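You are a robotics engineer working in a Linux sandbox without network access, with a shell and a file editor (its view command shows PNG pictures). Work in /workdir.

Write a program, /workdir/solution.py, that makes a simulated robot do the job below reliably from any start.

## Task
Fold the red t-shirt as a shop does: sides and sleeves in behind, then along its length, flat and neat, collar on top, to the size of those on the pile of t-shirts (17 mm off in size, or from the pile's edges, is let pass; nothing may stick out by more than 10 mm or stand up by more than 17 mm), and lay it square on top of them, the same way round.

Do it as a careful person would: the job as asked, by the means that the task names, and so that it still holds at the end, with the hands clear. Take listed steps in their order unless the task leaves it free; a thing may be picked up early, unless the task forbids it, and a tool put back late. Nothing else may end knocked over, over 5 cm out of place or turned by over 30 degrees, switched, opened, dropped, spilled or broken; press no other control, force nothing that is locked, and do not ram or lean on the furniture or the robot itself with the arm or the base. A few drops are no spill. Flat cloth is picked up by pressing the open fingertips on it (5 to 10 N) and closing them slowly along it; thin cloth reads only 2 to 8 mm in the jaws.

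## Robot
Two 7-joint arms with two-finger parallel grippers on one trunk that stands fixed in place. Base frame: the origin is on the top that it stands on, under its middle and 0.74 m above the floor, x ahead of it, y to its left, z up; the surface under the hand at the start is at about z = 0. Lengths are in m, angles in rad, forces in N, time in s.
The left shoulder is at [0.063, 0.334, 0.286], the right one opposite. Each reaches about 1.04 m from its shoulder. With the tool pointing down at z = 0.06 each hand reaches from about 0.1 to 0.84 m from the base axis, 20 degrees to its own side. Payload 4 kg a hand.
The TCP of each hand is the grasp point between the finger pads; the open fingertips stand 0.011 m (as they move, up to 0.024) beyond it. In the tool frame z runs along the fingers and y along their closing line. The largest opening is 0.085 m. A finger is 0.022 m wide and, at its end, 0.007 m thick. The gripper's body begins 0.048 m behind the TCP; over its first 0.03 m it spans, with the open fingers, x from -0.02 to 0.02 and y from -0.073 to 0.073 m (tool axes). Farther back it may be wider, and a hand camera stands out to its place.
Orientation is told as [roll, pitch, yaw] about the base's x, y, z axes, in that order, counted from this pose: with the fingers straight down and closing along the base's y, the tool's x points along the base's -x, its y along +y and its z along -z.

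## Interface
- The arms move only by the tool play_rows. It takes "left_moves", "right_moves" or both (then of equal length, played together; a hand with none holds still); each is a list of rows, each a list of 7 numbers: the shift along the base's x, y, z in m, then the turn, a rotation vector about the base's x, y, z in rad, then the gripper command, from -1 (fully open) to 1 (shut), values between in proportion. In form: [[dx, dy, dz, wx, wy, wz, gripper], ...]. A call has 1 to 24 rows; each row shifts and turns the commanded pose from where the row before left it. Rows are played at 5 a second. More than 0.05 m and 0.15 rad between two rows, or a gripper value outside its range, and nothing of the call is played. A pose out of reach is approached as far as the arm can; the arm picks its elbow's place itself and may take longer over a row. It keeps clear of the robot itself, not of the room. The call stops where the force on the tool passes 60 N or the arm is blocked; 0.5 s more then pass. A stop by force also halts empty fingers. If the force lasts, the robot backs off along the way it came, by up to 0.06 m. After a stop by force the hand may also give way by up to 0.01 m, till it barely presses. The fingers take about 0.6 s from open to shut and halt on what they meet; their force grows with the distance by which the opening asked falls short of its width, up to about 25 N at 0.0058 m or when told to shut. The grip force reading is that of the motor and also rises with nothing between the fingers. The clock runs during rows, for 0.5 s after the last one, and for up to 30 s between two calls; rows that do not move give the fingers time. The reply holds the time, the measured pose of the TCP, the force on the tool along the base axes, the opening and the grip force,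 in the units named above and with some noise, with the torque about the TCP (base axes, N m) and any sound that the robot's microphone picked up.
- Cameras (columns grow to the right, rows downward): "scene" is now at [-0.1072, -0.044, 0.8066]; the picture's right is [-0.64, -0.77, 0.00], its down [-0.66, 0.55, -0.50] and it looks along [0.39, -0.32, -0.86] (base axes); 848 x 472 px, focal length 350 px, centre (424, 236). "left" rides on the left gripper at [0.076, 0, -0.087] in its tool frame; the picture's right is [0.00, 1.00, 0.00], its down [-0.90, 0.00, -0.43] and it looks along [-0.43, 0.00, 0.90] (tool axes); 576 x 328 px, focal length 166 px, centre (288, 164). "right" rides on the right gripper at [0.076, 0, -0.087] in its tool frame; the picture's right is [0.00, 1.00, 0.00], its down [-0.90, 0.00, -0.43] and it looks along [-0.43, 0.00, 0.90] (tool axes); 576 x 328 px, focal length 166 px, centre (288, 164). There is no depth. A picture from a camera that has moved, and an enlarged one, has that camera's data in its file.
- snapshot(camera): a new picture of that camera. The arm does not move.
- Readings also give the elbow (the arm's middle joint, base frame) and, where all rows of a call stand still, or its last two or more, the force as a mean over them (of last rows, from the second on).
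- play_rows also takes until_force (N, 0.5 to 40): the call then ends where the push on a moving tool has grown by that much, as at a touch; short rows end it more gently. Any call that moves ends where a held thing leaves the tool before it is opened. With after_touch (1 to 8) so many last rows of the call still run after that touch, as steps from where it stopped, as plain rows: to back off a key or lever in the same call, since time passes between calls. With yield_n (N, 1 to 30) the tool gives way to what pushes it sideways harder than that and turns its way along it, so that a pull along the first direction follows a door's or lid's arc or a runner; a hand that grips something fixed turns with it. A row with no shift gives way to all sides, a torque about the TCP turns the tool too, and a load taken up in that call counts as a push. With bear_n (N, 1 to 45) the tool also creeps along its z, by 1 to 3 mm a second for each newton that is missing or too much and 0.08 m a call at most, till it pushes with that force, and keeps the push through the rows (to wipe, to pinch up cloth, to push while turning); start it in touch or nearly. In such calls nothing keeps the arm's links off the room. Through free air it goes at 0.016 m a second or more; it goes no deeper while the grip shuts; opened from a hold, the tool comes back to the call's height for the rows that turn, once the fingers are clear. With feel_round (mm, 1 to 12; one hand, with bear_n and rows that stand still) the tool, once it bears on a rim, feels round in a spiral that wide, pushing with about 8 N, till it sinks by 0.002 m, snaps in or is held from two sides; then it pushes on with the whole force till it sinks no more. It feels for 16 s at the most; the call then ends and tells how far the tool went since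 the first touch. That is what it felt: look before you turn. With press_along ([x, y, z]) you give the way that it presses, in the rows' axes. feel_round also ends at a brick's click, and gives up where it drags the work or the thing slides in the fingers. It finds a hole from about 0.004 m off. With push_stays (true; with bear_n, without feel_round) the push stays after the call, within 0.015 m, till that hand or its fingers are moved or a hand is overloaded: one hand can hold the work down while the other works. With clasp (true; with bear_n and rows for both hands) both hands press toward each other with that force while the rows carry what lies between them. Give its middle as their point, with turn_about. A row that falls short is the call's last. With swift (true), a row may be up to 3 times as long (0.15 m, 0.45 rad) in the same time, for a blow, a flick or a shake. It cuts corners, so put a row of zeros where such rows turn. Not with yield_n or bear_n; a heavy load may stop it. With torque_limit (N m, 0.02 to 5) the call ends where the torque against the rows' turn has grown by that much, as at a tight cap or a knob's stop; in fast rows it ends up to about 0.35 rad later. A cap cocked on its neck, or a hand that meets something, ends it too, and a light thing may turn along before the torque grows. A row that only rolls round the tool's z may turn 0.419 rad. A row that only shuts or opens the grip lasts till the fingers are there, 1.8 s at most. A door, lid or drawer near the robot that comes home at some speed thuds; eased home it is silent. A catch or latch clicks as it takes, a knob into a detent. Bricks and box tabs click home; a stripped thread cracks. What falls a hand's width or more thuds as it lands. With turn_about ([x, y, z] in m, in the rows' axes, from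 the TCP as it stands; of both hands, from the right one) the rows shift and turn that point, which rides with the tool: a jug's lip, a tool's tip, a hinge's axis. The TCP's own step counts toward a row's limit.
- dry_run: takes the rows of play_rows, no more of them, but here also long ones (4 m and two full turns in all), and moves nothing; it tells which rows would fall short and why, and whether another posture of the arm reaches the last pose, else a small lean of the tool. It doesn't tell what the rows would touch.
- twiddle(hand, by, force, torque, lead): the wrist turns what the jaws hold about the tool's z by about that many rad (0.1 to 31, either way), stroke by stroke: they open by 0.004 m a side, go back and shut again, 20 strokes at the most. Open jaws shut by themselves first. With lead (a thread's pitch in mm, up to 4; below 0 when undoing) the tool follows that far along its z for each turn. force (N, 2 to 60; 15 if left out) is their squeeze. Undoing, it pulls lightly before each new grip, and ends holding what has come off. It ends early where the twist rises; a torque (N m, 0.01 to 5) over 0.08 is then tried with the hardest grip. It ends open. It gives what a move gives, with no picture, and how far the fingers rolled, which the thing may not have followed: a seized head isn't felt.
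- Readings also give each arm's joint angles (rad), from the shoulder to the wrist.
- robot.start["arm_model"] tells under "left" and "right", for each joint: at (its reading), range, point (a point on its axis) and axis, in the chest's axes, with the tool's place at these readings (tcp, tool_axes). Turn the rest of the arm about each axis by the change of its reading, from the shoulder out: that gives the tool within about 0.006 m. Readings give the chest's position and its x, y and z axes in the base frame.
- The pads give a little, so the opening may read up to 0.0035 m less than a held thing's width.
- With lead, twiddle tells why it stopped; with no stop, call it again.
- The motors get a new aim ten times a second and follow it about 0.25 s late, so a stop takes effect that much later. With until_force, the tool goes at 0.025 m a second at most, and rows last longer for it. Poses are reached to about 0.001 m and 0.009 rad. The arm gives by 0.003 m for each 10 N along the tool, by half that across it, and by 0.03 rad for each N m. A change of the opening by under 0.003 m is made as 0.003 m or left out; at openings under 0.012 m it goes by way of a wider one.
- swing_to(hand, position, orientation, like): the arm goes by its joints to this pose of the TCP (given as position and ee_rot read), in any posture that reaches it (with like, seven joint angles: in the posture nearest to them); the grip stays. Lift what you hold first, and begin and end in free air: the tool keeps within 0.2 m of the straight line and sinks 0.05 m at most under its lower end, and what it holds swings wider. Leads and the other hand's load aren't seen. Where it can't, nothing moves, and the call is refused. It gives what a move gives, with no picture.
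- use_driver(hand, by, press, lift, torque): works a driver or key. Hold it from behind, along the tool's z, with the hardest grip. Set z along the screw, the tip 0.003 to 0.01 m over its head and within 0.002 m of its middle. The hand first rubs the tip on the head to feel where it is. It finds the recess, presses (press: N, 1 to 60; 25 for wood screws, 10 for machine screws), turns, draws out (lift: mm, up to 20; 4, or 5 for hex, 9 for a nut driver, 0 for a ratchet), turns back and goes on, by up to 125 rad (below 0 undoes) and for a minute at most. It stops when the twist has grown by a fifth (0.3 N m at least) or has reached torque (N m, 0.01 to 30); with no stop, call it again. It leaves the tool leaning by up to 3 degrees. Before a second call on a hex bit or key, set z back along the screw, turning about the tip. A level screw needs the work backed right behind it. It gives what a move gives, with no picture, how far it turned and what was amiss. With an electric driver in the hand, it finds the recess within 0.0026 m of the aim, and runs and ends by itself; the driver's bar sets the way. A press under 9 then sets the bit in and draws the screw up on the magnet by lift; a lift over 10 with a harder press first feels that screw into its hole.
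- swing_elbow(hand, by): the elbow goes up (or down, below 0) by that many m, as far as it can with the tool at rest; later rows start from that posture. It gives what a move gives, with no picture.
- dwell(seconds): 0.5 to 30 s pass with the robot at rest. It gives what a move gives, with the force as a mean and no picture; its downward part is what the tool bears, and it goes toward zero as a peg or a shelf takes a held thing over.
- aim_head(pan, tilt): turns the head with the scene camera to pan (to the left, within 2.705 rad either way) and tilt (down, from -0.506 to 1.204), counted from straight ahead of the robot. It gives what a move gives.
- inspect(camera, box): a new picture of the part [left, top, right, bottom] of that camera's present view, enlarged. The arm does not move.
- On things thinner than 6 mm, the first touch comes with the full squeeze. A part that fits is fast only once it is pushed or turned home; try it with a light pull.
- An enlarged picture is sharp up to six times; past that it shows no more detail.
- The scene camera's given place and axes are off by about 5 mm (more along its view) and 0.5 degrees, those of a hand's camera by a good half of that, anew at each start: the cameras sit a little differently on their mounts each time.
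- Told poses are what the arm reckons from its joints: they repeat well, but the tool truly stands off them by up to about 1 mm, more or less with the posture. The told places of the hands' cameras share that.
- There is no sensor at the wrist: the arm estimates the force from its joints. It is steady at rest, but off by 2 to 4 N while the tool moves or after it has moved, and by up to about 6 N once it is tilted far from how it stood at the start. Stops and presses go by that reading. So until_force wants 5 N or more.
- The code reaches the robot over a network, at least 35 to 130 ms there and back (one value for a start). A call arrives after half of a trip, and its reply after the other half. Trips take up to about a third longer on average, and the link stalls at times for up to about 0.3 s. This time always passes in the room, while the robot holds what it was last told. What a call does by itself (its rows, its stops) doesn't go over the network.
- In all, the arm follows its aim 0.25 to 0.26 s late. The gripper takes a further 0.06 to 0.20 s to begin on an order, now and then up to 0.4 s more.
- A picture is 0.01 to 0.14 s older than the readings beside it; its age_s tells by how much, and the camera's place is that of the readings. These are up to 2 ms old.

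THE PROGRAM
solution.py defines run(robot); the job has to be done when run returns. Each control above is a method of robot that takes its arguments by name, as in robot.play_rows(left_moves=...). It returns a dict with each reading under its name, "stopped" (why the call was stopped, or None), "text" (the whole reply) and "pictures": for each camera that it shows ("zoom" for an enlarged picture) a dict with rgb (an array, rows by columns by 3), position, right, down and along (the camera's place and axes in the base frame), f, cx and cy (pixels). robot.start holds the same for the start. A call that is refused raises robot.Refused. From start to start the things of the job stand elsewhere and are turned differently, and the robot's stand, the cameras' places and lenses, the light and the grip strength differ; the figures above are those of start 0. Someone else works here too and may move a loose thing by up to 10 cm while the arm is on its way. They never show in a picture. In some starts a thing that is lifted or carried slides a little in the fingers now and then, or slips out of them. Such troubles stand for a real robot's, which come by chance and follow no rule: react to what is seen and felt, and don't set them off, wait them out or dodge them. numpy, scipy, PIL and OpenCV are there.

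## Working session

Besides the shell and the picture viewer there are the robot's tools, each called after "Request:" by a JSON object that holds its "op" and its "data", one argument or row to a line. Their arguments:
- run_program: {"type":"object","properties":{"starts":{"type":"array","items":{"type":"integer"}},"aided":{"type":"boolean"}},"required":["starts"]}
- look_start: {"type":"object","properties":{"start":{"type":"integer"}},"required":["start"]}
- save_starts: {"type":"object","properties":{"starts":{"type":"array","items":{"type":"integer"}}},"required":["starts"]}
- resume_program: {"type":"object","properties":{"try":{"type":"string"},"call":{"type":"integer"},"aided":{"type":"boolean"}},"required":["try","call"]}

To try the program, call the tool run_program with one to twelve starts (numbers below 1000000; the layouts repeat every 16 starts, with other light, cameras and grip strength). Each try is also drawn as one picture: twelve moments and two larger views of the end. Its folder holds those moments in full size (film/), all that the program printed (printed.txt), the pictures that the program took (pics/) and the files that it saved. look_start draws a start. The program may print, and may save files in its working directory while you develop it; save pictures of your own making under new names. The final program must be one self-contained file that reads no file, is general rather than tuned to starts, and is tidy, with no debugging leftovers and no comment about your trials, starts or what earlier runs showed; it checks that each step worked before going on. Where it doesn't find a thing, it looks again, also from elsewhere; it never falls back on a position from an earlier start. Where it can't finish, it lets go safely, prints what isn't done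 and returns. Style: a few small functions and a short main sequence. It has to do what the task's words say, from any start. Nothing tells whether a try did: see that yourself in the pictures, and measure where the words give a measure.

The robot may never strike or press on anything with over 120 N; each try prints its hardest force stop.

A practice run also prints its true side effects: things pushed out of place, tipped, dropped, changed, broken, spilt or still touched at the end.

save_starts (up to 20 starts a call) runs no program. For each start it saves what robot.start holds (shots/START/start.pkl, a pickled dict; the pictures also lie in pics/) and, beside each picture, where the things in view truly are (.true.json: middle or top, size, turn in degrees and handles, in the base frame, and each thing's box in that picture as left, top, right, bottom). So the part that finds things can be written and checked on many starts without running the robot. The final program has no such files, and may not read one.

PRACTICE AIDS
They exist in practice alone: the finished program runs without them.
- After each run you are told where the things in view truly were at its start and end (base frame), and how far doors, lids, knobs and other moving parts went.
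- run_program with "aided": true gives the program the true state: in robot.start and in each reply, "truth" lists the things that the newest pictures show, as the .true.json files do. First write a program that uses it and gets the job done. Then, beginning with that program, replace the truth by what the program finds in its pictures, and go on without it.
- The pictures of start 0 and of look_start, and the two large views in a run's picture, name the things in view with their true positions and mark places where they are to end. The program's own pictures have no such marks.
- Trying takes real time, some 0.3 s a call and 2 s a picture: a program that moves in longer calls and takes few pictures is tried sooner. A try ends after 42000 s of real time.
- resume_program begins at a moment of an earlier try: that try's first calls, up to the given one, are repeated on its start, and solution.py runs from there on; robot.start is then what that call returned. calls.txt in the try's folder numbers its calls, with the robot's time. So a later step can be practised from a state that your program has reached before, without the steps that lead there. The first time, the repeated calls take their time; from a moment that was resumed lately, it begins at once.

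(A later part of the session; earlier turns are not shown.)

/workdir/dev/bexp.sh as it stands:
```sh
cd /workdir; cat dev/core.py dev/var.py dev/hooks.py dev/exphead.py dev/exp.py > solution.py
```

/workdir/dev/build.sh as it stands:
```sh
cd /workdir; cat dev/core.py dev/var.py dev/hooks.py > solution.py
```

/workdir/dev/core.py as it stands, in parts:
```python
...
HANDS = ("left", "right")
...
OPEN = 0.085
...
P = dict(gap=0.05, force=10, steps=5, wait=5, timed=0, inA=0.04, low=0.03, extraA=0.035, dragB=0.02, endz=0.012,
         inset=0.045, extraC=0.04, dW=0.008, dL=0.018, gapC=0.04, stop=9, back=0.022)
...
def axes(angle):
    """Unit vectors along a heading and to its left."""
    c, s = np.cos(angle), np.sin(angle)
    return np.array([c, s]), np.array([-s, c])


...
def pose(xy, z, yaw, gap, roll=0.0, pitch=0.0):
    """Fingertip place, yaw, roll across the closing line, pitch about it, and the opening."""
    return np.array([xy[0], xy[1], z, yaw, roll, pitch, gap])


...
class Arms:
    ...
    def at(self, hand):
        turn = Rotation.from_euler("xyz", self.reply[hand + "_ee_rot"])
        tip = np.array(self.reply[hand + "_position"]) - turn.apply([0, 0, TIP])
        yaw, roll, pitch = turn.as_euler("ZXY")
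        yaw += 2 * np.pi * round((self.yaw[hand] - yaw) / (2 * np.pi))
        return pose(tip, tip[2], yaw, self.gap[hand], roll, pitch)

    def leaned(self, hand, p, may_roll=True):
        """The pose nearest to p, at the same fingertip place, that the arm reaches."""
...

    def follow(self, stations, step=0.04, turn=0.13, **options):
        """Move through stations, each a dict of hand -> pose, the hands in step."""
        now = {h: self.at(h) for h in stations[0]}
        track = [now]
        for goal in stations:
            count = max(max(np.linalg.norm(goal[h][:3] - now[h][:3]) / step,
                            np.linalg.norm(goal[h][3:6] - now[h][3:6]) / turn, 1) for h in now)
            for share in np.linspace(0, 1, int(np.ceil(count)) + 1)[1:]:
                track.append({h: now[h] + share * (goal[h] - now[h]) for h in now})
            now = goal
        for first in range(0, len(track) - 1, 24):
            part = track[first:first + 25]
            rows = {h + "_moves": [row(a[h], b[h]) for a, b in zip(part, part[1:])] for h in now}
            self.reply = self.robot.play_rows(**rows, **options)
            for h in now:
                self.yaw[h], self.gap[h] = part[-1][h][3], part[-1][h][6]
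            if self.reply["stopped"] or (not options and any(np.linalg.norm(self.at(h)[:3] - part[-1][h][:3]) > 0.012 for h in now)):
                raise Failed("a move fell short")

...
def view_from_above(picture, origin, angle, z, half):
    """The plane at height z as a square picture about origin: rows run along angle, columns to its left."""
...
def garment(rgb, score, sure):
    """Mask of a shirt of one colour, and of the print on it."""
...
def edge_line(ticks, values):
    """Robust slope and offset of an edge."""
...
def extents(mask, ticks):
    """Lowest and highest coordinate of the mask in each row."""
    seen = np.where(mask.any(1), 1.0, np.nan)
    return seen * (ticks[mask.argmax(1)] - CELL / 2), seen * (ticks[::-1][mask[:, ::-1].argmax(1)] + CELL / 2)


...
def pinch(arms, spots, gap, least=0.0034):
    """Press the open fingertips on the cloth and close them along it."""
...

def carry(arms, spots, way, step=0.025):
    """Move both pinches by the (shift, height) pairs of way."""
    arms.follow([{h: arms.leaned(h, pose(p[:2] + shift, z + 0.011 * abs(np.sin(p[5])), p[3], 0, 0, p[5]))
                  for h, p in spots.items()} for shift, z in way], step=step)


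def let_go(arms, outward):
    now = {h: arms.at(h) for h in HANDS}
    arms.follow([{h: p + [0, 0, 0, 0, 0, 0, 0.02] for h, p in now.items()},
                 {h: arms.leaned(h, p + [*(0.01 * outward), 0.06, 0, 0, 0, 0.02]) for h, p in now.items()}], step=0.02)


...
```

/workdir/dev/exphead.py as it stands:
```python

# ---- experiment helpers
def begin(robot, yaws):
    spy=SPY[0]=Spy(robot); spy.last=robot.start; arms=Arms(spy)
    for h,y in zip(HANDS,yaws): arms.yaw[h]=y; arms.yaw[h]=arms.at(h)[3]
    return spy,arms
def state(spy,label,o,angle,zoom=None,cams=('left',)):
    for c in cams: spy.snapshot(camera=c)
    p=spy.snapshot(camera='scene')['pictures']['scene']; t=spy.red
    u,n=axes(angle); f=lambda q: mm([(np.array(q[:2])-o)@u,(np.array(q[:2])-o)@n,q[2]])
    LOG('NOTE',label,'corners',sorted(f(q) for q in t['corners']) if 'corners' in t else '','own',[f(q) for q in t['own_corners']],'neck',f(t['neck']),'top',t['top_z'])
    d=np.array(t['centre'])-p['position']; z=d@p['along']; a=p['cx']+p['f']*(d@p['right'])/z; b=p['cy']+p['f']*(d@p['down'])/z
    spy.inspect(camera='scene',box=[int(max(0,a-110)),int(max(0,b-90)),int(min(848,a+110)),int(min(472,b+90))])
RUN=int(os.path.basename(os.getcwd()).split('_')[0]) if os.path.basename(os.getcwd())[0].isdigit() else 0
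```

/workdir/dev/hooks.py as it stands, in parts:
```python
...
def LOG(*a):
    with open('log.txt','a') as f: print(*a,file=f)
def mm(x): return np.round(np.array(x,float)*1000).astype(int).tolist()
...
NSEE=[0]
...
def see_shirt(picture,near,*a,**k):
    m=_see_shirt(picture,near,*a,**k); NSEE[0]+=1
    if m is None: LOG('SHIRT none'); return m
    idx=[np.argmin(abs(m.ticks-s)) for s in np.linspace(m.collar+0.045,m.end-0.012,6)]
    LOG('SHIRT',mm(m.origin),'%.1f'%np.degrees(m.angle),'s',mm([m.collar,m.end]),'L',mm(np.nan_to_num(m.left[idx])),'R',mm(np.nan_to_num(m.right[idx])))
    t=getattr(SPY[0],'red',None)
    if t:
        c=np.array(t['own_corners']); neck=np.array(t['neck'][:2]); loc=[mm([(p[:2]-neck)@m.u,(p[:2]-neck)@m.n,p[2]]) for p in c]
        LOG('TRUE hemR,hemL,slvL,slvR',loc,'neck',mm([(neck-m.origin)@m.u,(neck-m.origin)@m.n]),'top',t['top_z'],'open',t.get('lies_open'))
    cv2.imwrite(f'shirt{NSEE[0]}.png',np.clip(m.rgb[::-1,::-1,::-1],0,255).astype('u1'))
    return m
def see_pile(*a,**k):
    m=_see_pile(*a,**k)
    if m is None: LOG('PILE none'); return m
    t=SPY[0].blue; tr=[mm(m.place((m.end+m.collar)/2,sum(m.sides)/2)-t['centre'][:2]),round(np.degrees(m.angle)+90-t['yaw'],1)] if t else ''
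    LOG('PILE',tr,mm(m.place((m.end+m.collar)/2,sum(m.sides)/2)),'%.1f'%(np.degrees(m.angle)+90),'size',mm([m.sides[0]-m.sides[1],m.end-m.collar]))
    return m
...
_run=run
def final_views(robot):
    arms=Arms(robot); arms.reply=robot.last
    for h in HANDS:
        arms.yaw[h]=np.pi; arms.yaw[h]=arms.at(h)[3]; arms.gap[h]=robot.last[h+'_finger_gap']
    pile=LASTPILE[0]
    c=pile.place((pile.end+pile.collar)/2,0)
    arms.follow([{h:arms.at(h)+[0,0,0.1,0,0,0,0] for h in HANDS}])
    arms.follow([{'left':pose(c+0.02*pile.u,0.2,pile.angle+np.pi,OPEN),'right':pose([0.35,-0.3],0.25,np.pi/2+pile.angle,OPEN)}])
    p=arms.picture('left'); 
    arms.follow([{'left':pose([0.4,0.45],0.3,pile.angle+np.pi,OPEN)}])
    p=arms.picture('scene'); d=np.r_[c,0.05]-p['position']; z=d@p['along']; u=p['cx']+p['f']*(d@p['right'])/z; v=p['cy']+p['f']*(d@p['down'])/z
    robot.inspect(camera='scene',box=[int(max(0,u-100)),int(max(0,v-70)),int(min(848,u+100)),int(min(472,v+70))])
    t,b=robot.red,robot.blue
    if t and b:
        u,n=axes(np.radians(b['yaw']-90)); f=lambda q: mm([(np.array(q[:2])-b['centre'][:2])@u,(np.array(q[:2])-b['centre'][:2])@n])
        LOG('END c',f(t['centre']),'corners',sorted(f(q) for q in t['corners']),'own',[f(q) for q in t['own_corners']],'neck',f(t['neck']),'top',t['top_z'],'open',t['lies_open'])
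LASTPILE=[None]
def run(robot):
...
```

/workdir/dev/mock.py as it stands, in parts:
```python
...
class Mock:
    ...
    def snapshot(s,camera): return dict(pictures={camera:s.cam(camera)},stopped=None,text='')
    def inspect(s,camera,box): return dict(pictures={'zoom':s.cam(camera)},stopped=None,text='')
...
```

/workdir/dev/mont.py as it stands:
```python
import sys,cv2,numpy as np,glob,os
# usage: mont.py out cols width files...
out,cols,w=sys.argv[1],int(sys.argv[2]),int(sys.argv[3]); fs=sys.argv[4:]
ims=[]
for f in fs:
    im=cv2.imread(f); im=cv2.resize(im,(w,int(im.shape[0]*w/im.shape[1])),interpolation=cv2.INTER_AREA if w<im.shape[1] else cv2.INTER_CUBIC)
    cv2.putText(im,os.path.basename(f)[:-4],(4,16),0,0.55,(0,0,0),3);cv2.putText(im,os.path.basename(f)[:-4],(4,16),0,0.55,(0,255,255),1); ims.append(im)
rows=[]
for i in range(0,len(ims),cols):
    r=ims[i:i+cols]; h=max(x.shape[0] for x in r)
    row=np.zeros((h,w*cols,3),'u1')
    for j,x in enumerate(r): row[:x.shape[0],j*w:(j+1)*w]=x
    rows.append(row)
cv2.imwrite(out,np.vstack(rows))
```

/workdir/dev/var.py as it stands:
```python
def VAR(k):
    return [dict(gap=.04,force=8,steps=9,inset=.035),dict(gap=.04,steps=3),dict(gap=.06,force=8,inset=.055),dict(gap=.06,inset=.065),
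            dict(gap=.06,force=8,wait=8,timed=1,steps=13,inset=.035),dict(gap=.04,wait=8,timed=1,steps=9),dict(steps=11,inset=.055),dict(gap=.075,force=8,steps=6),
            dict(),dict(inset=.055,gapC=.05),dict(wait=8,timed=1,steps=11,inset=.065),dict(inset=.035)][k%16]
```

```bash
cd /workdir; grep -E '^NOTE' runs/010_start11/log.txt | sed 's/, /,/g'; tail -1 runs/010_start11/log.txt; python3 dev/mont.py /tmp/m.png 4 480 runs/010_start11/pics/*_zoom.png $(ls runs/010_start11/pics/*_left.png | tail -4) $(ls runs/010_start11/pics/*_right.png | tail -1)
```

```text
NOTE pinched corners [[-188,-89,1],[-184,98,10],[187,-101,9],[192,96,9]] own [[193,-46,2],[191,40,1],[-117,-44,1],[-119,52,5]] neck [-200,5,2] top 0.024
NOTE 0.12 corners [[-136,-89,1],[-130,90,9],[123,99,7],[126,-101,6]] own [[128,-44,1],[123,44,2],[-45,-44,1],[-62,45,7]] neck [-144,1,2] top 0.132
NOTE 0.17 corners [[-80,90,7],[-70,-105,2],[77,98,6],[82,-103,6]] own [[81,-46,1],[71,42,2],[29,-14,25],[4,10,13]] neck [-84,-1,2] top 0.187
NOTE 0.2 corners [[-44,-102,19],[-37,100,29],[30,-100,15],[34,90,12]] own [[16,-50,8],[10,45,8],[17,-20,56],[5,12,43]] neck [-29,1,2] top 0.216
NOTE 0.23 corners [[-46,-99,48],[-38,99,58],[23,-98,43],[28,87,40]] own [[7,-50,38],[3,44,37],[10,-20,84],[-4,12,72]] neck [-20,0,29] top 0.245
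NOTE 0.28 corners [[-42,-99,98],[-38,98,108],[27,-99,94],[30,88,90]] own [[13,-51,88],[5,44,87],[13,-20,136],[1,11,123]] neck [-16,0,79] top 0.296
NOTE waited corners [[-43,-99,98],[-38,98,108],[27,-99,94],[29,88,90]] own [[12,-51,88],[4,44,87],[13,-20,135],[0,11,123]] neck [-18,1,79] top 0.296
#28 [  910s t=0.0] inspect state<_run_code scene 
```

View /tmp/m.png

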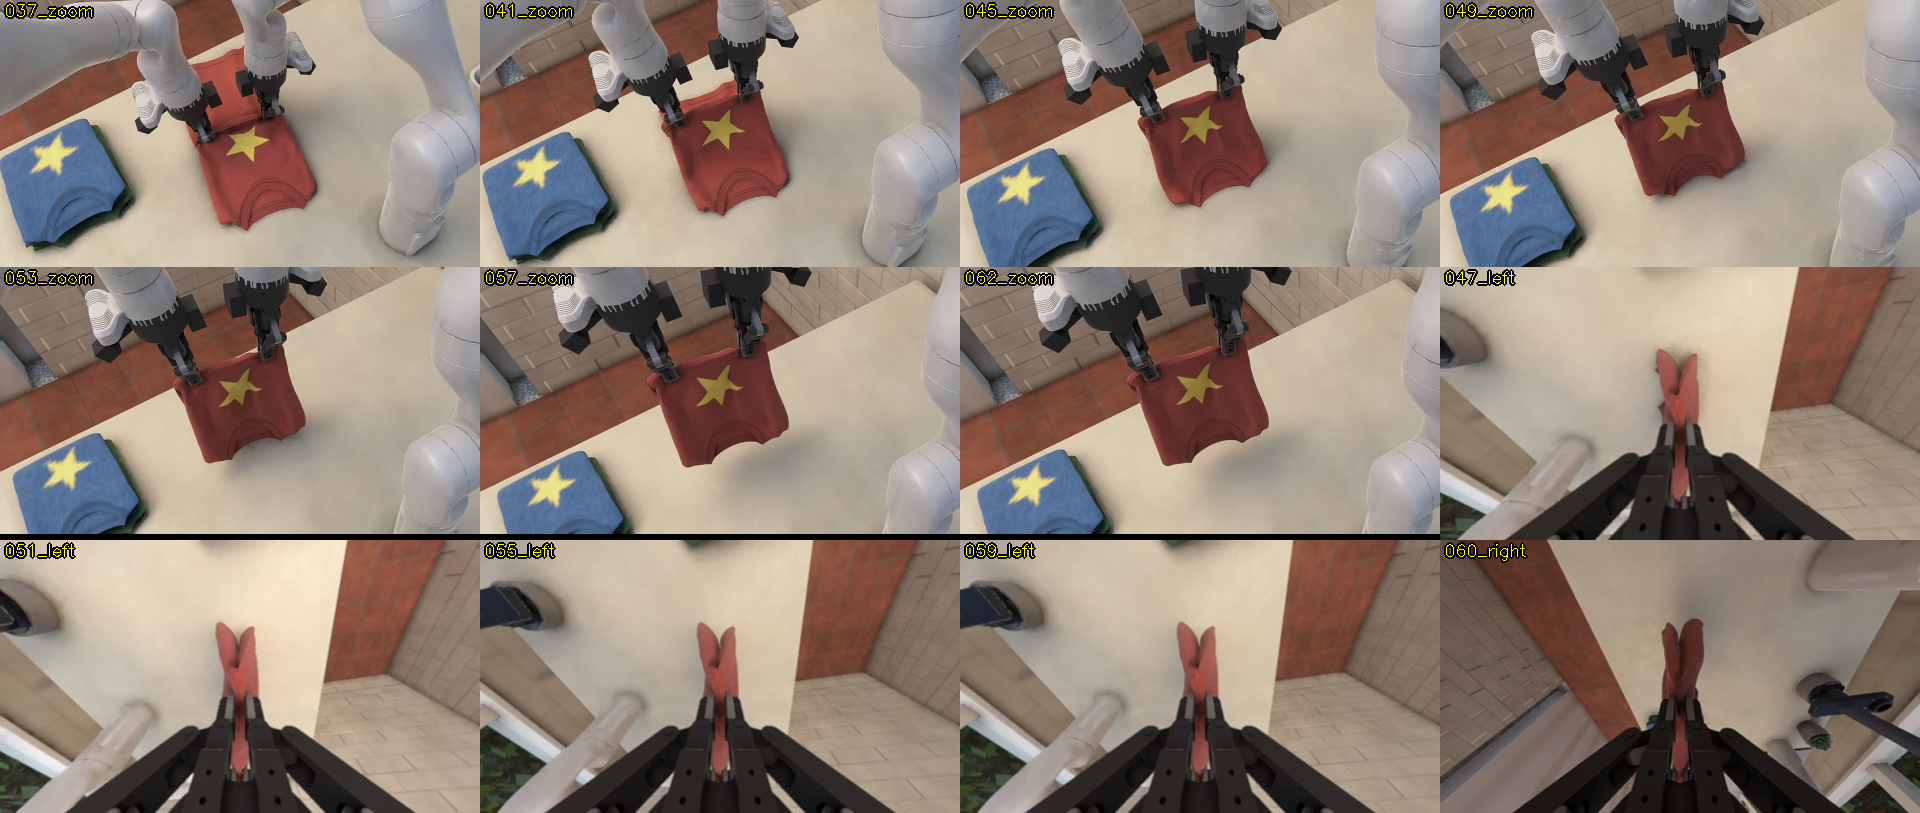

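```bash
cd /workdir; cat > dev/exp.py <<'E'
def run(robot):
    spy,arms=begin(robot,(1.5*np.pi,0.5*np.pi))
    spots={h:arms.at(h) for h in HANDS}
    for h in HANDS: arms.gap[h]=0
    o=(spots['left'][:2]+spots['right'][:2])/2; ang=spots['right'][3]-np.pi/2
    half=np.linalg.norm(spots['left'][:2]-spots['right'][:2])/2
    pc=np.array([0.485,0.136]); pa=0.0; u,n=axes(pa)
    def over(s,z,roll=0): return {h:arms.leaned(h,pose(pc+s*u+sg*half*n,z,pa+q,0,-sg*roll,spots[h][5]),may_roll=roll==0) for h,sg,q in(('left',1,1.5*np.pi),('right',-1,0.5*np.pi))}
    carry(arms,spots,[(0,0.1),(0,0.27)])
    v=RUN%2; LOG('NOTE variant',v)
    if v==1:
        arms.follow([over(-0.14,0.27)],step=0.025,turn=0.07); state(spy,'carried',pc,pa,cams=())
        for s,z in((-0.14,0.245),(-0.10,0.21),(-0.04,0.155),(0.03,0.09),(0.09,0.062)):
            arms.follow([over(s,z)],step=0.025); state(spy,(s,z),pc,pa,cams=())
    else:
        arms.follow([over(-0.19,0.27)],step=0.025,turn=0.07); 
        for s,z in((-0.19,0.21),(-0.08,0.19),(0.02,0.14),(0.09,0.062)):
            arms.follow([over(s,z)],step=0.025); state(spy,(s,z),pc,pa,cams=())
    let_go(arms,u); state(spy,'end',pc,pa,cams=())
E
bash dev/bexp.sh
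```

```text
(no output)
```

Request:
{"op": "resume_program", "data": {
  "try": "009_start11",
  "call": 23,
  "aided": true
}}

```text
start 11: the program ran to its end; ended at 87 s after 22 calls; force stops 0; side effects: none; picture: runs/011_start11/film.png
truly, at the start (base frame, m): red t-shirt middle [0.367, -0.323, 0.002], its own corners (two of the hem, then the upper outer ends) [[0.563, -0.53, 0.002], [0.625, -0.202, 0.002], [0.301, -0.054, 0.003], [0.207, -0.549, 0.003]], the middle of its top edge [0.168, -0.285, 0.002], 100% lying open; folded blue t-shirt middle [0.485, 0.136, 0.031], turned 90.0 degrees; folded green t-shirt middle [0.475, 0.134, 0.01], turned 87.0 degrees; white wash basket middle [0.07, -0.73, 0.033], turned 90.0 degrees
truly, at the end (base frame, m): red t-shirt middle [0.49, 0.132, 0.052], its own corners (two of the hem, then the upper outer ends) [[0.397, 0.076, 0.049], [0.395, 0.188, 0.051], [0.44, 0.111, 0.047], [0.419, 0.141, 0.047]], the middle of its top edge [0.377, 0.135, 0.043], 31% lying open; folded blue t-shirt middle [0.485, 0.136, 0.031], turned 90.0 degrees; folded green t-shirt middle [0.475, 0.134, 0.01], turned 87.0 degrees
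```

Request:
{"op": "resume_program", "data": {
  "try": "009_start11",
  "call": 23,
  "aided": true
}}

```text
start 11: the program ran to its end; ended at 85 s after 17 calls; force stops 0; side effects: none; picture: runs/012_start11/film.png
truly, at the start (base frame, m): red t-shirt middle [0.367, -0.323, 0.002], its own corners (two of the hem, then the upper outer ends) [[0.563, -0.53, 0.002], [0.625, -0.202, 0.002], [0.301, -0.054, 0.003], [0.207, -0.549, 0.003]], the middle of its top edge [0.168, -0.285, 0.002], 100% lying open; folded blue t-shirt middle [0.485, 0.136, 0.031], turned 90.0 degrees; folded green t-shirt middle [0.475, 0.134, 0.01], turned 87.0 degrees; white wash basket middle [0.07, -0.73, 0.033], turned 90.0 degrees
truly, at the end (base frame, m): red t-shirt middle [0.492, 0.131, 0.052], its own corners (two of the hem, then the upper outer ends) [[0.398, 0.075, 0.051], [0.398, 0.186, 0.052], [0.435, 0.123, 0.047], [0.422, 0.139, 0.047]], the middle of its top edge [0.38, 0.132, 0.043], 30% lying open; folded blue t-shirt middle [0.485, 0.136, 0.031], turned 90.0 degrees; folded green t-shirt middle [0.475, 0.134, 0.01], turned 87.0 degrees
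```

```bash
cd /workdir; for r in 011 012; do grep -E '^NOTE|!' runs/${r}_start11/log.txt | sed 's/, /,/g'; tail -1 runs/${r}_start11/log.txt; done; python3 dev/mont.py /tmp/m.png 4 480 runs/011_start11/pics/*_zoom.png runs/012_start11/pics/*_zoom.png
```

```text
NOTE variant 1
NOTE carried corners [[-172,99,95],[-170,-106,88],[-114,85,78],[-109,-100,82]] own [[-125,-51,76],[-143,43,75],[-123,-20,123],[-136,11,110]] neck [-150,1,67] top 0.284
NOTE (-0.14,0.245) corners [[-175,-105,65],[-172,101,72],[-114,87,54],[-113,-99,59]] own [[-129,-50,52],[-142,45,52],[-126,-19,100],[-139,10,86]] neck [-154,2,43] top 0.26
NOTE (-0.1,0.21) corners [[-145,-111,33],[-140,101,38],[-87,-93,158],[-87,86,175]] own [[-129,-53,22],[-130,48,20],[-102,-22,64],[-119,8,50]] neck [-131,1,10] top 0.224
NOTE (-0.04,0.155) corners [[-142,94,2],[-134,-111,5],[-37,98,100],[-29,-92,127]] own [[-135,-52,15],[-131,45,16],[-99,-23,48],[-125,6,39]] neck [-137,1,3] top 0.171
NOTE (0.03,0.09) corners [[-139,101,20],[-134,-115,20],[32,97,78],[39,-91,83]] own [[-130,-56,26],[-130,49,24],[-94,-24,48],[-118,5,48]] neck [-135,-1,9] top 0.106
NOTE (0.09,0.062) corners [[-95,105,61],[-86,-120,43],[90,95,57],[98,-90,55]] own [[-88,-60,49],[-90,52,51],[-45,-25,47],[-65,5,47]] neck [-108,-1,43] top 0.079
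NOTE end corners [[-95,105,61],[-87,-119,42],[103,96,60],[108,-87,70]] own [[-88,-60,49],[-90,52,51],[-45,-25,47],[-66,5,47]] neck [-108,-1,43] top 0.074
#22 [  615s t=0.0] inspect state<_run_code scene 
NOTE variant 0
NOTE (-0.19,0.21) corners [[-222,100,36],[-221,-106,30],[-162,87,19],[-160,-99,24]] own [[-176,-51,17],[-189,44,17],[-168,-8,61],[-185,10,51]] neck [-203,2,9] top 0.225
NOTE (-0.08,0.19) corners [[-145,92,11],[-141,-115,20],[-79,95,177],[-70,-93,161]] own [[-136,-58,10],[-135,52,7],[-114,-12,45],[-122,5,36]] neck [-153,-2,2] top 0.205
NOTE (0.02,0.14) corners [[-128,97,30],[-113,-118,27],[22,97,127],[29,-90,132]] own [[-124,-60,41],[-126,49,38],[-87,-13,47],[-102,3,47]] neck [-134,-5,23] top 0.156
NOTE (0.09,0.062) corners [[-93,98,58],[-82,-119,40],[91,96,58],[97,-91,55]] own [[-87,-61,51],[-87,51,52],[-50,-13,47],[-63,3,47]] neck [-105,-4,43] top 0.079
NOTE end corners [[-93,98,59],[-82,-119,40],[105,96,59],[112,-90,66]] own [[-87,-61,51],[-87,50,52],[-50,-13,47],[-63,3,47]] neck [-105,-4,43] top 0.073
#17 [  523s t=0.0] inspect state<_run_code scene 
```

View /tmp/m.png

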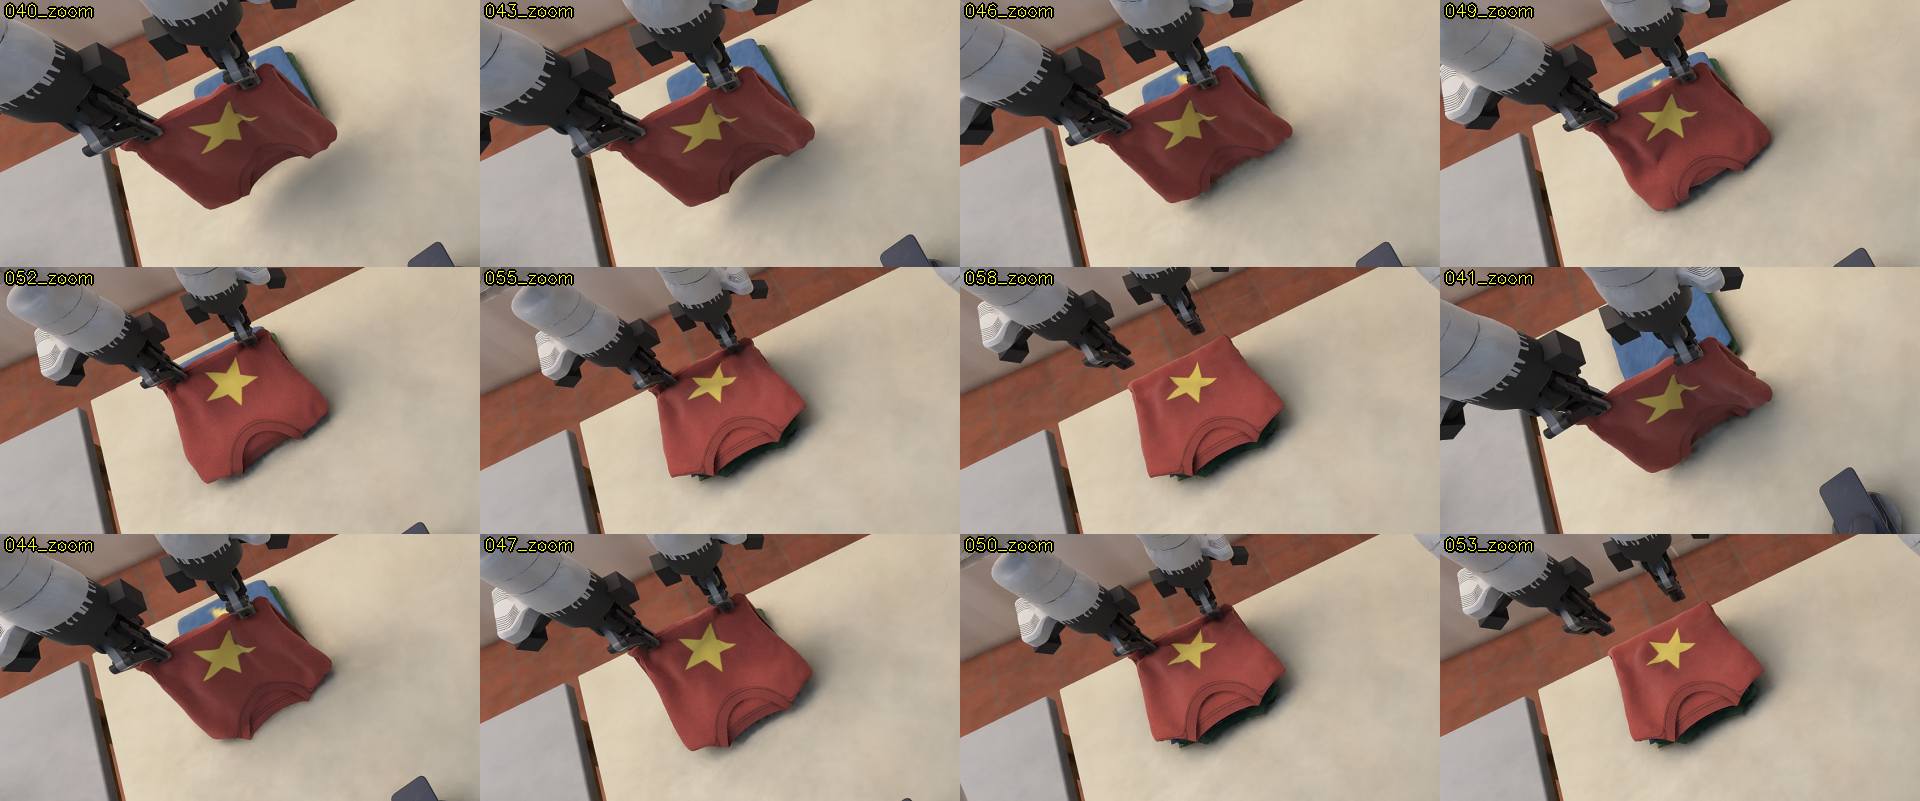

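```bash
cd /workdir
python3 - <<'E'
import re
s=open('dev/core.py').read()
s=s.replace('def follow(self, stations, step=0.04, turn=0.13, **options):','def follow(self, stations, step=0.04, turn=0.13, gently=False, **options):')
s=s.replace('''        for first in range(0, len(track) - 1, 24):''','''        if gently:
            padded = track[:1] * 3 + track + track[-1:] * 3
            track = [{h: sum(p[h] for p in padded[i:i + 4]) / 4 for h in now} for i in range(len(padded) - 3)]
        for first in range(0, len(track) - 1, 24):''')
a=s.index('def carry('); b=s.index('def run(')
s=s[:a]+'''def carry(arms, spots, way, step=0.025, gently=False):
    """Move both pinches by the (shift, height) pairs that way gives for each hand."""
    paths = {h: [arms.leaned(h, pose(p[:2] + shift, z + 0.011 * abs(np.sin(p[5])), p[3], 0, 0, p[5])) for shift, z in way(h)]
             for h, p in spots.items()}
    arms.follow([dict(zip(paths, pair)) for pair in zip(*paths.values())], step=step, gently=gently)


def let_go(arms, outward, gap=0.02):
    now = {h: arms.at(h) for h in HANDS}
    arms.follow([{h: p + [0, 0, 0, 0, 0, 0, gap] for h, p in now.items()},
                 {h: arms.leaned(h, p + [*(0.01 * outward), 0.06, 0, 0, 0, gap]) for h, p in now.items()}], step=0.02)


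def side_spots(arms, shirt, t):
    s = {"left": shirt.end - 0.022, "right": shirt.collar + 0.055}
    return {h: arms.leaned(h, pose(shirt.place(s[h], t(h, s[h])), 0.005, shirt.angle + np.pi, 0), may_roll=False) for h in HANDS}


def widths(pile):
    width = pile.sides[0] - pile.sides[1] + P["dW"]
    return {"left": width - P["tH"], "right": width - P["tS"]}


def fold_first_side(arms, shirt, pile):
    width = widths(pile)
    spots = side_spots(arms, shirt, lambda h, s: width[h] / 2)
    pinch(arms, spots, P["gap"])
    n = shirt.n
    hang = 0.17 - P["gap"] / 2
    far = hang + P["extraA"] - P["inA"]
    carry(arms, spots, lambda h: [(-0.3 * P["inA"] * n, 0.08), (-P["inA"] * n, hang + 0.025), (-P["inA"] * n, hang + 0.005),
                                  ((far - P["extraA"] - P["low"] + 0.005) * n, P["low"]), (far * n, P["endz"])])
    let_go(arms, n)


def fold_second_side(arms, shirt, pile):
    width = widths(pile)
    part = (shirt.ticks > shirt.collar + 0.05) & (shirt.ticks < shirt.end - 0.02)
    edge = edge_line(shirt.ticks[part], shirt.left[part])
    spots = side_spots(arms, shirt, lambda h, s: np.polyval(edge, s) - width[h])
    n = shirt.n
    pinch(arms, spots, P["gap"])

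    def way(h):
        free = width[h] - P["gap"] / 2 - P["slackB"]
        hinge = width[h] - 0.01 - P["slackB"]
        arc = [((hinge - (free - 0.005) * np.cos(a)) * n, 0.005 + (free - 0.005) * np.sin(a)) for a in np.radians([25, 50, 70, 88])]
        rest = hinge - free
        return arc + [((hinge - 0.02) * n, free - 0.01), ((rest + P["low"] - P["slackB"]) * n, P["low"]), ((rest - P["dragB"]) * n, P["endz"])]
    carry(arms, spots, way)
    let_go(arms, -n)


QUARTER = {"left": 1.5 * np.pi, "right": 0.5 * np.pi}


def cross_pinch(arms, shirt, s):
    near = np.abs(shirt.ticks - max(s, shirt.collar + 0.055)) < 0.015
    t = {"left": np.nanmedian(shirt.left[near]) - P["inset"], "right": np.nanmedian(shirt.right[near]) + P["inset"]}
    spread = max(0.1, (0.12 - t["left"] + t["right"]) / 0.2)
    right = arms.leaned("right", pose(shirt.place(s, t["right"]), 0.005, shirt.angle + QUARTER["right"], 0, 0, 0 if P["S"] else -spread), may_roll=False)
    left = arms.leaned("left", pose(shirt.place(s, t["left"]), 0.005, shirt.angle + QUARTER["left"], 0, 0, min(-spread, -right[5] - 0.05)), may_roll=False)
    spots = {"left": left, "right": right}
    arms.follow([{h: pose(arms.at(h), 0.27, spots[h][3], OPEN) for h in HANDS}], step=0.045)
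    pinch(arms, spots, P["gapC"], 0.0045)
    return spots, (t["left"] - t["right"]) / 2


def fold_onto_pile(arms, shirt, pile):
    length = pile.end - pile.collar
    top = 0.042
    s = shirt.collar + (P["sS"] if P["S"] else length + P["dL"])
    spots, half = cross_pinch(arms, shirt, s)
    centre = (pile.end + pile.collar) / 2

    def over(s, z):
        return {h: arms.leaned(h, pose(pile.place(centre + s, sum(pile.sides) / 2 + side * half), top + z, pile.angle + QUARTER[h], 0, 0, spots[h][5]))
                for h, side in zip(HANDS, (1, -1))}
    if P["S"]:
        hang = shirt.end - s - P["gapC"] / 2 + 0.008
        u = shirt.u
        carry(arms, spots, lambda h: [(0.03 * u, 0.1), (0.1 * u, 0.25), (0.16 * u, hang + top + 0.02)], step=0.03, gently=True)
        note(arms, "hanging", pile)
        arms.follow([over(-0.105, hang + 0.02)], step=P["step"], turn=0.07, gently=True)
        arms.follow([over(-0.1, hang), over(-0.06, hang - 0.018), over(0.125, hang - 0.2)], step=P["step"], gently=True)
        note(arms, "laid", pile)
        arms.follow([over(0.07, hang - 0.225), over(-0.03, 0.07), over(-0.1145 + P["sS"] + P["gapC"] / 2, 0.03)], step=P["step"], gently=True)
        note(arms, "back", pile)
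        let_go(arms, -pile.u, 0.03)
    else:
        hang = length - P["gapC"] / 2 + 0.005
        carry(arms, spots, lambda h: [(0, 0.1), (0, hang + top + 0.025)], step=P["step"], gently=True)
        arms.follow([over(-0.11, hang + 0.025)], step=P["step"], turn=0.07, gently=True)
        arms.follow([over(-0.1, hang + 0.005), over(-0.06, hang - 0.015), over(0.065, 0.045), over(0.09, 0.02)], step=P["step"], gently=True)
        let_go(arms, pile.u)


def note(*a):
    pass


'''+s[b:]
s=re.sub(r'P = dict\(.*?\)\n','''P = dict(gap=0.04, force=9, steps=4, wait=5, timed=0, inA=0.04, low=0.03, extraA=0.035, dragB=0.035, slackB=0.015, endz=0.012,
         inset=0.02, dW=0.01, tH=0.03, tS=0.0, dL=0.016, gapC=0.04, stop=9, S=1, sS=0.04, step=0.025)
''',s,flags=re.S,count=1)
open('dev/core.py','w').write(s)

h=open('dev/hooks.py').read()
a=h.index('def final_views'); b=h.index('LASTPILE=[None]')
h=h[:a]+'''def zoom_at(robot,cam,point,r):
    p=robot.snapshot(camera=cam)['pictures'][cam]; H,W=p['rgb'].shape[:2]
    d=np.array(point)-p['position']; z=d@p['along']; a=p['cx']+p['f']*(d@p['right'])/z; b=p['cy']+p['f']*(d@p['down'])/z; r=r*p['f']/z
    return robot.inspect(camera=cam,box=[int(max(0,a-r)),int(max(0,b-r*.8)),int(min(W,a+r)),int(min(H,b+r*.8))])['pictures']['zoom']
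def note(arms,label,pile):
    robot=arms.robot; robot.snapshot(camera='scene'); t=robot.red
    if not t: return
    zoom_at(robot,'scene',t['centre'],0.25)
    o=pile.place((pile.end+pile.collar)/2,sum(pile.sides)/2); u,n=pile.u,pile.n
    if label=='hanging':
        o=(arms.at('left')[:2]+arms.at('right')[:2])/2; u,n=axes(arms.at('right')[3]-np.pi/2)
    f=lambda q: mm([(np.array(q[:2])-o)@u,(np.array(q[:2])-o)@n,q[2]])
    LOG('NOTE',label,'own',[f(q) for q in t['own_corners']],'corners',sorted(f(q) for q in t['corners']))
def final_views(robot):
    arms=Arms(robot); arms.reply=robot.last
    for h in HANDS:
        arms.yaw[h]=np.pi; arms.yaw[h]=arms.at(h)[3]; arms.gap[h]=robot.last[h+'_finger_gap']
    pile=LASTPILE[0]
    c=pile.place((pile.end+pile.collar)/2,0)
    arms.follow([{h:arms.leaned(h,arms.at(h)+[0,0,0.1,0,0,0,0]) for h in HANDS}])
    arms.follow([{'left':arms.leaned('left',pose(c-0.05*pile.u,0.33,pile.angle+np.pi,OPEN)),'right':pose([0.35,-0.3],0.25,np.pi/2+pile.angle,OPEN)}])
    p=zoom_at(robot,'left',np.r_[c,0.06],0.22)
    t,b=robot.red,robot.blue
    if t and b:
        ang=np.radians(b['yaw']-90); u,n=axes(ang); f=lambda q: mm([(np.array(q[:2])-b['centre'][:2])@u,(np.array(q[:2])-b['centre'][:2])@n])
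        LOG('END corners',sorted(f(q) for q in t['corners']),'own',[f(q) for q in t['own_corners']],'neck',f(t['neck']),'top',t['top_z'])
        rgb,ticks=view_from_above(p,np.array(b['centre'][:2]),ang,0.06,0.16); mask,_=garment(rgb,redness,0.33)
        if mask is not None:
            r,l=extents(mask,ticks); tp,bt=extents(mask.T,ticks); i=[np.argmin(abs(ticks-x)) for x in(-.08,-.04,0,.04,.09)]; j=[np.argmin(abs(ticks-x)) for x in(-.07,0,.07)]
            LOG('END box',mm([np.nanmin(tp),np.nanmax(bt),np.nanmin(r),np.nanmax(l)]),'L',mm(np.nan_to_num(l[i])),'R',mm(np.nan_to_num(r[i])),'far',mm(np.nan_to_num(bt[j])))
        g=np.arange(-.16,.16,.0008); xy=np.array(b['centre'][:2])+g[:,None,None]*u+g[None,:,None]*n; ray=np.dstack([xy,np.full(xy.shape[:2],.06)])-p['position']; d=ray@p['along']
        im=cv2.remap(p['rgb'],(p['cx']-.5+p['f']*(ray@p['right'])/d).astype('f4'),(p['cy']-.5+p['f']*(ray@p['down'])/d).astype('f4'),1)[::-1,::-1,::-1].copy()
        cv2.rectangle(im,(200-118,200-143),(200+118,200+143),(255,255,0),1); cv2.imwrite('end.png',im)
    arms.follow([{'left':pose([0.4,0.45],0.3,pile.angle+np.pi,OPEN)}])
    zoom_at(robot,'scene',np.r_[c,0.05],0.2)
'''+h[b:]
h=h.replace("    cv2.imwrite(f'shirt{NSEE[0]}.png'","    cv2.imwrite(f'shirt{NSEE[0]}.png'")
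h=h.replace("round(np.degrees(m.angle)+90-t['yaw'],1)","round(float(np.degrees(m.angle)+90-t['yaw']),1)")
open('dev/hooks.py','w').write(h)
open('dev/var.py','w').write('''def VAR(k):
    M=dict(S=0,tH=0.0); L=dict(slackB=0.03,dragB=0.06)
    return [dict(tH=.02),dict(tH=.04),dict(tH=0,**L),dict(tH=.04,inset=.03,**L),dict(tH=.06),dict(M),dict(M,inset=.035,tS=.02),
            dict(inset=.04,slackB=0,dragB=.02),dict(),dict(M,step=.045,inset=.03,**L),dict(sS=.05,**L),dict(step=.04)][k%16]
''')
m=open('dev/mont.py').read(); print(m)
E
bash dev/build.sh; python3 dev/mock.py 0 1 2 3 4 5 6 8 9 10 11; grep -A2 'bear<' /tmp/mock_start1/log.txt | cut -c1-100 | tail -3; grep -c . /tmp/mock_start1/log.txt; grep -B1 -A8 Traceback /tmp/mock_start*/log.txt | head -30
```

```text
import sys,cv2,numpy as np,glob,os
# usage: mont.py out cols width files...
out,cols,w=sys.argv[1],int(sys.argv[2]),int(sys.argv[3]); fs=sys.argv[4:]
ims=[]
for f in fs:
    im=cv2.imread(f); im=cv2.resize(im,(w,int(im.shape[0]*w/im.shape[1])),interpolation=cv2.INTER_AREA if w<im.shape[1] else cv2.INTER_CUBIC)
    cv2.putText(im,os.path.basename(f)[:-4],(4,16),0,0.55,(0,0,0),3);cv2.putText(im,os.path.basename(f)[:-4],(4,16),0,0.55,(0,255,255),1); ims.append(im)
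rows=[]
for i in range(0,len(ims),cols):
    r=ims[i:i+cols]; h=max(x.shape[0] for x in r)
    row=np.zeros((h,w*cols,3),'u1')
    for j,x in enumerate(r): row[:x.shape[0],j*w:(j+1)*w]=x
    rows.append(row)
cv2.imwrite(out,np.vstack(rows))

0 done t=69
1 done t=70
2 done t=70
3 done t=70
4 done t=69
5 done t=64
6 done t=66
8 done t=71
9 done t=61
10 done t=69
11 done t=67
#24 [    1s t=45.4] play_rows bear<pinch  
     l [158, -148, 7] [-1.52, 0.0, -0.1] F [0.0, 0.0, 0.0] gap 0.0045 7.0 q [0.8, 0.5, -0.1, 1.5, 0.
     r [170, -371, 12] [1.63, -0.0, -0.6] F [0.0, 0.0, 0.0] gap 0.0045 7.0 q [0.0, 0.4, 0.7, 1.5, -0
129
/tmp/mock_start7/log.txt-PILE none
/tmp/mock_start7/log.txt:Traceback (most recent call last):
/tmp/mock_start7/log.txt-  File "/workdir/solution.py", line 410, in run
/tmp/mock_start7/log.txt-    arms,shirt,pile=_run(spy); LASTPILE[0]=pile
/tmp/mock_start7/log.txt-                    ~~~~^^^^^
/tmp/mock_start7/log.txt-  File "/workdir/solution.py", line 327, in run
/tmp/mock_start7/log.txt-    fold(arms, shirt, pile)
/tmp/mock_start7/log.txt-    ~~~~^^^^^^^^^^^^^^^^^^^
/tmp/mock_start7/log.txt-  File "/workdir/solution.py", line 272, in fold_first_side
/tmp/mock_start7/log.txt-    width = pile.sides[0] - pile.sides[1] + P["dW"]
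```

```bash
cd /workdir; sed -i "s|cv2.putText(im,os.path.basename(f)\[:-4\],(4,16),0,0.55,(0,0,0),3);cv2.putText(im,os.path.basename(f)\[:-4\]|lab=(f.split('start')[-1].split('/')[0]+' ' if 'runs/' in f else '')+os.path.basename(f)[:-4]; cv2.putText(im,lab,(4,16),0,0.55,(0,0,0),3);cv2.putText(im,lab|" dev/mont.py
```

```text
(no output)
```

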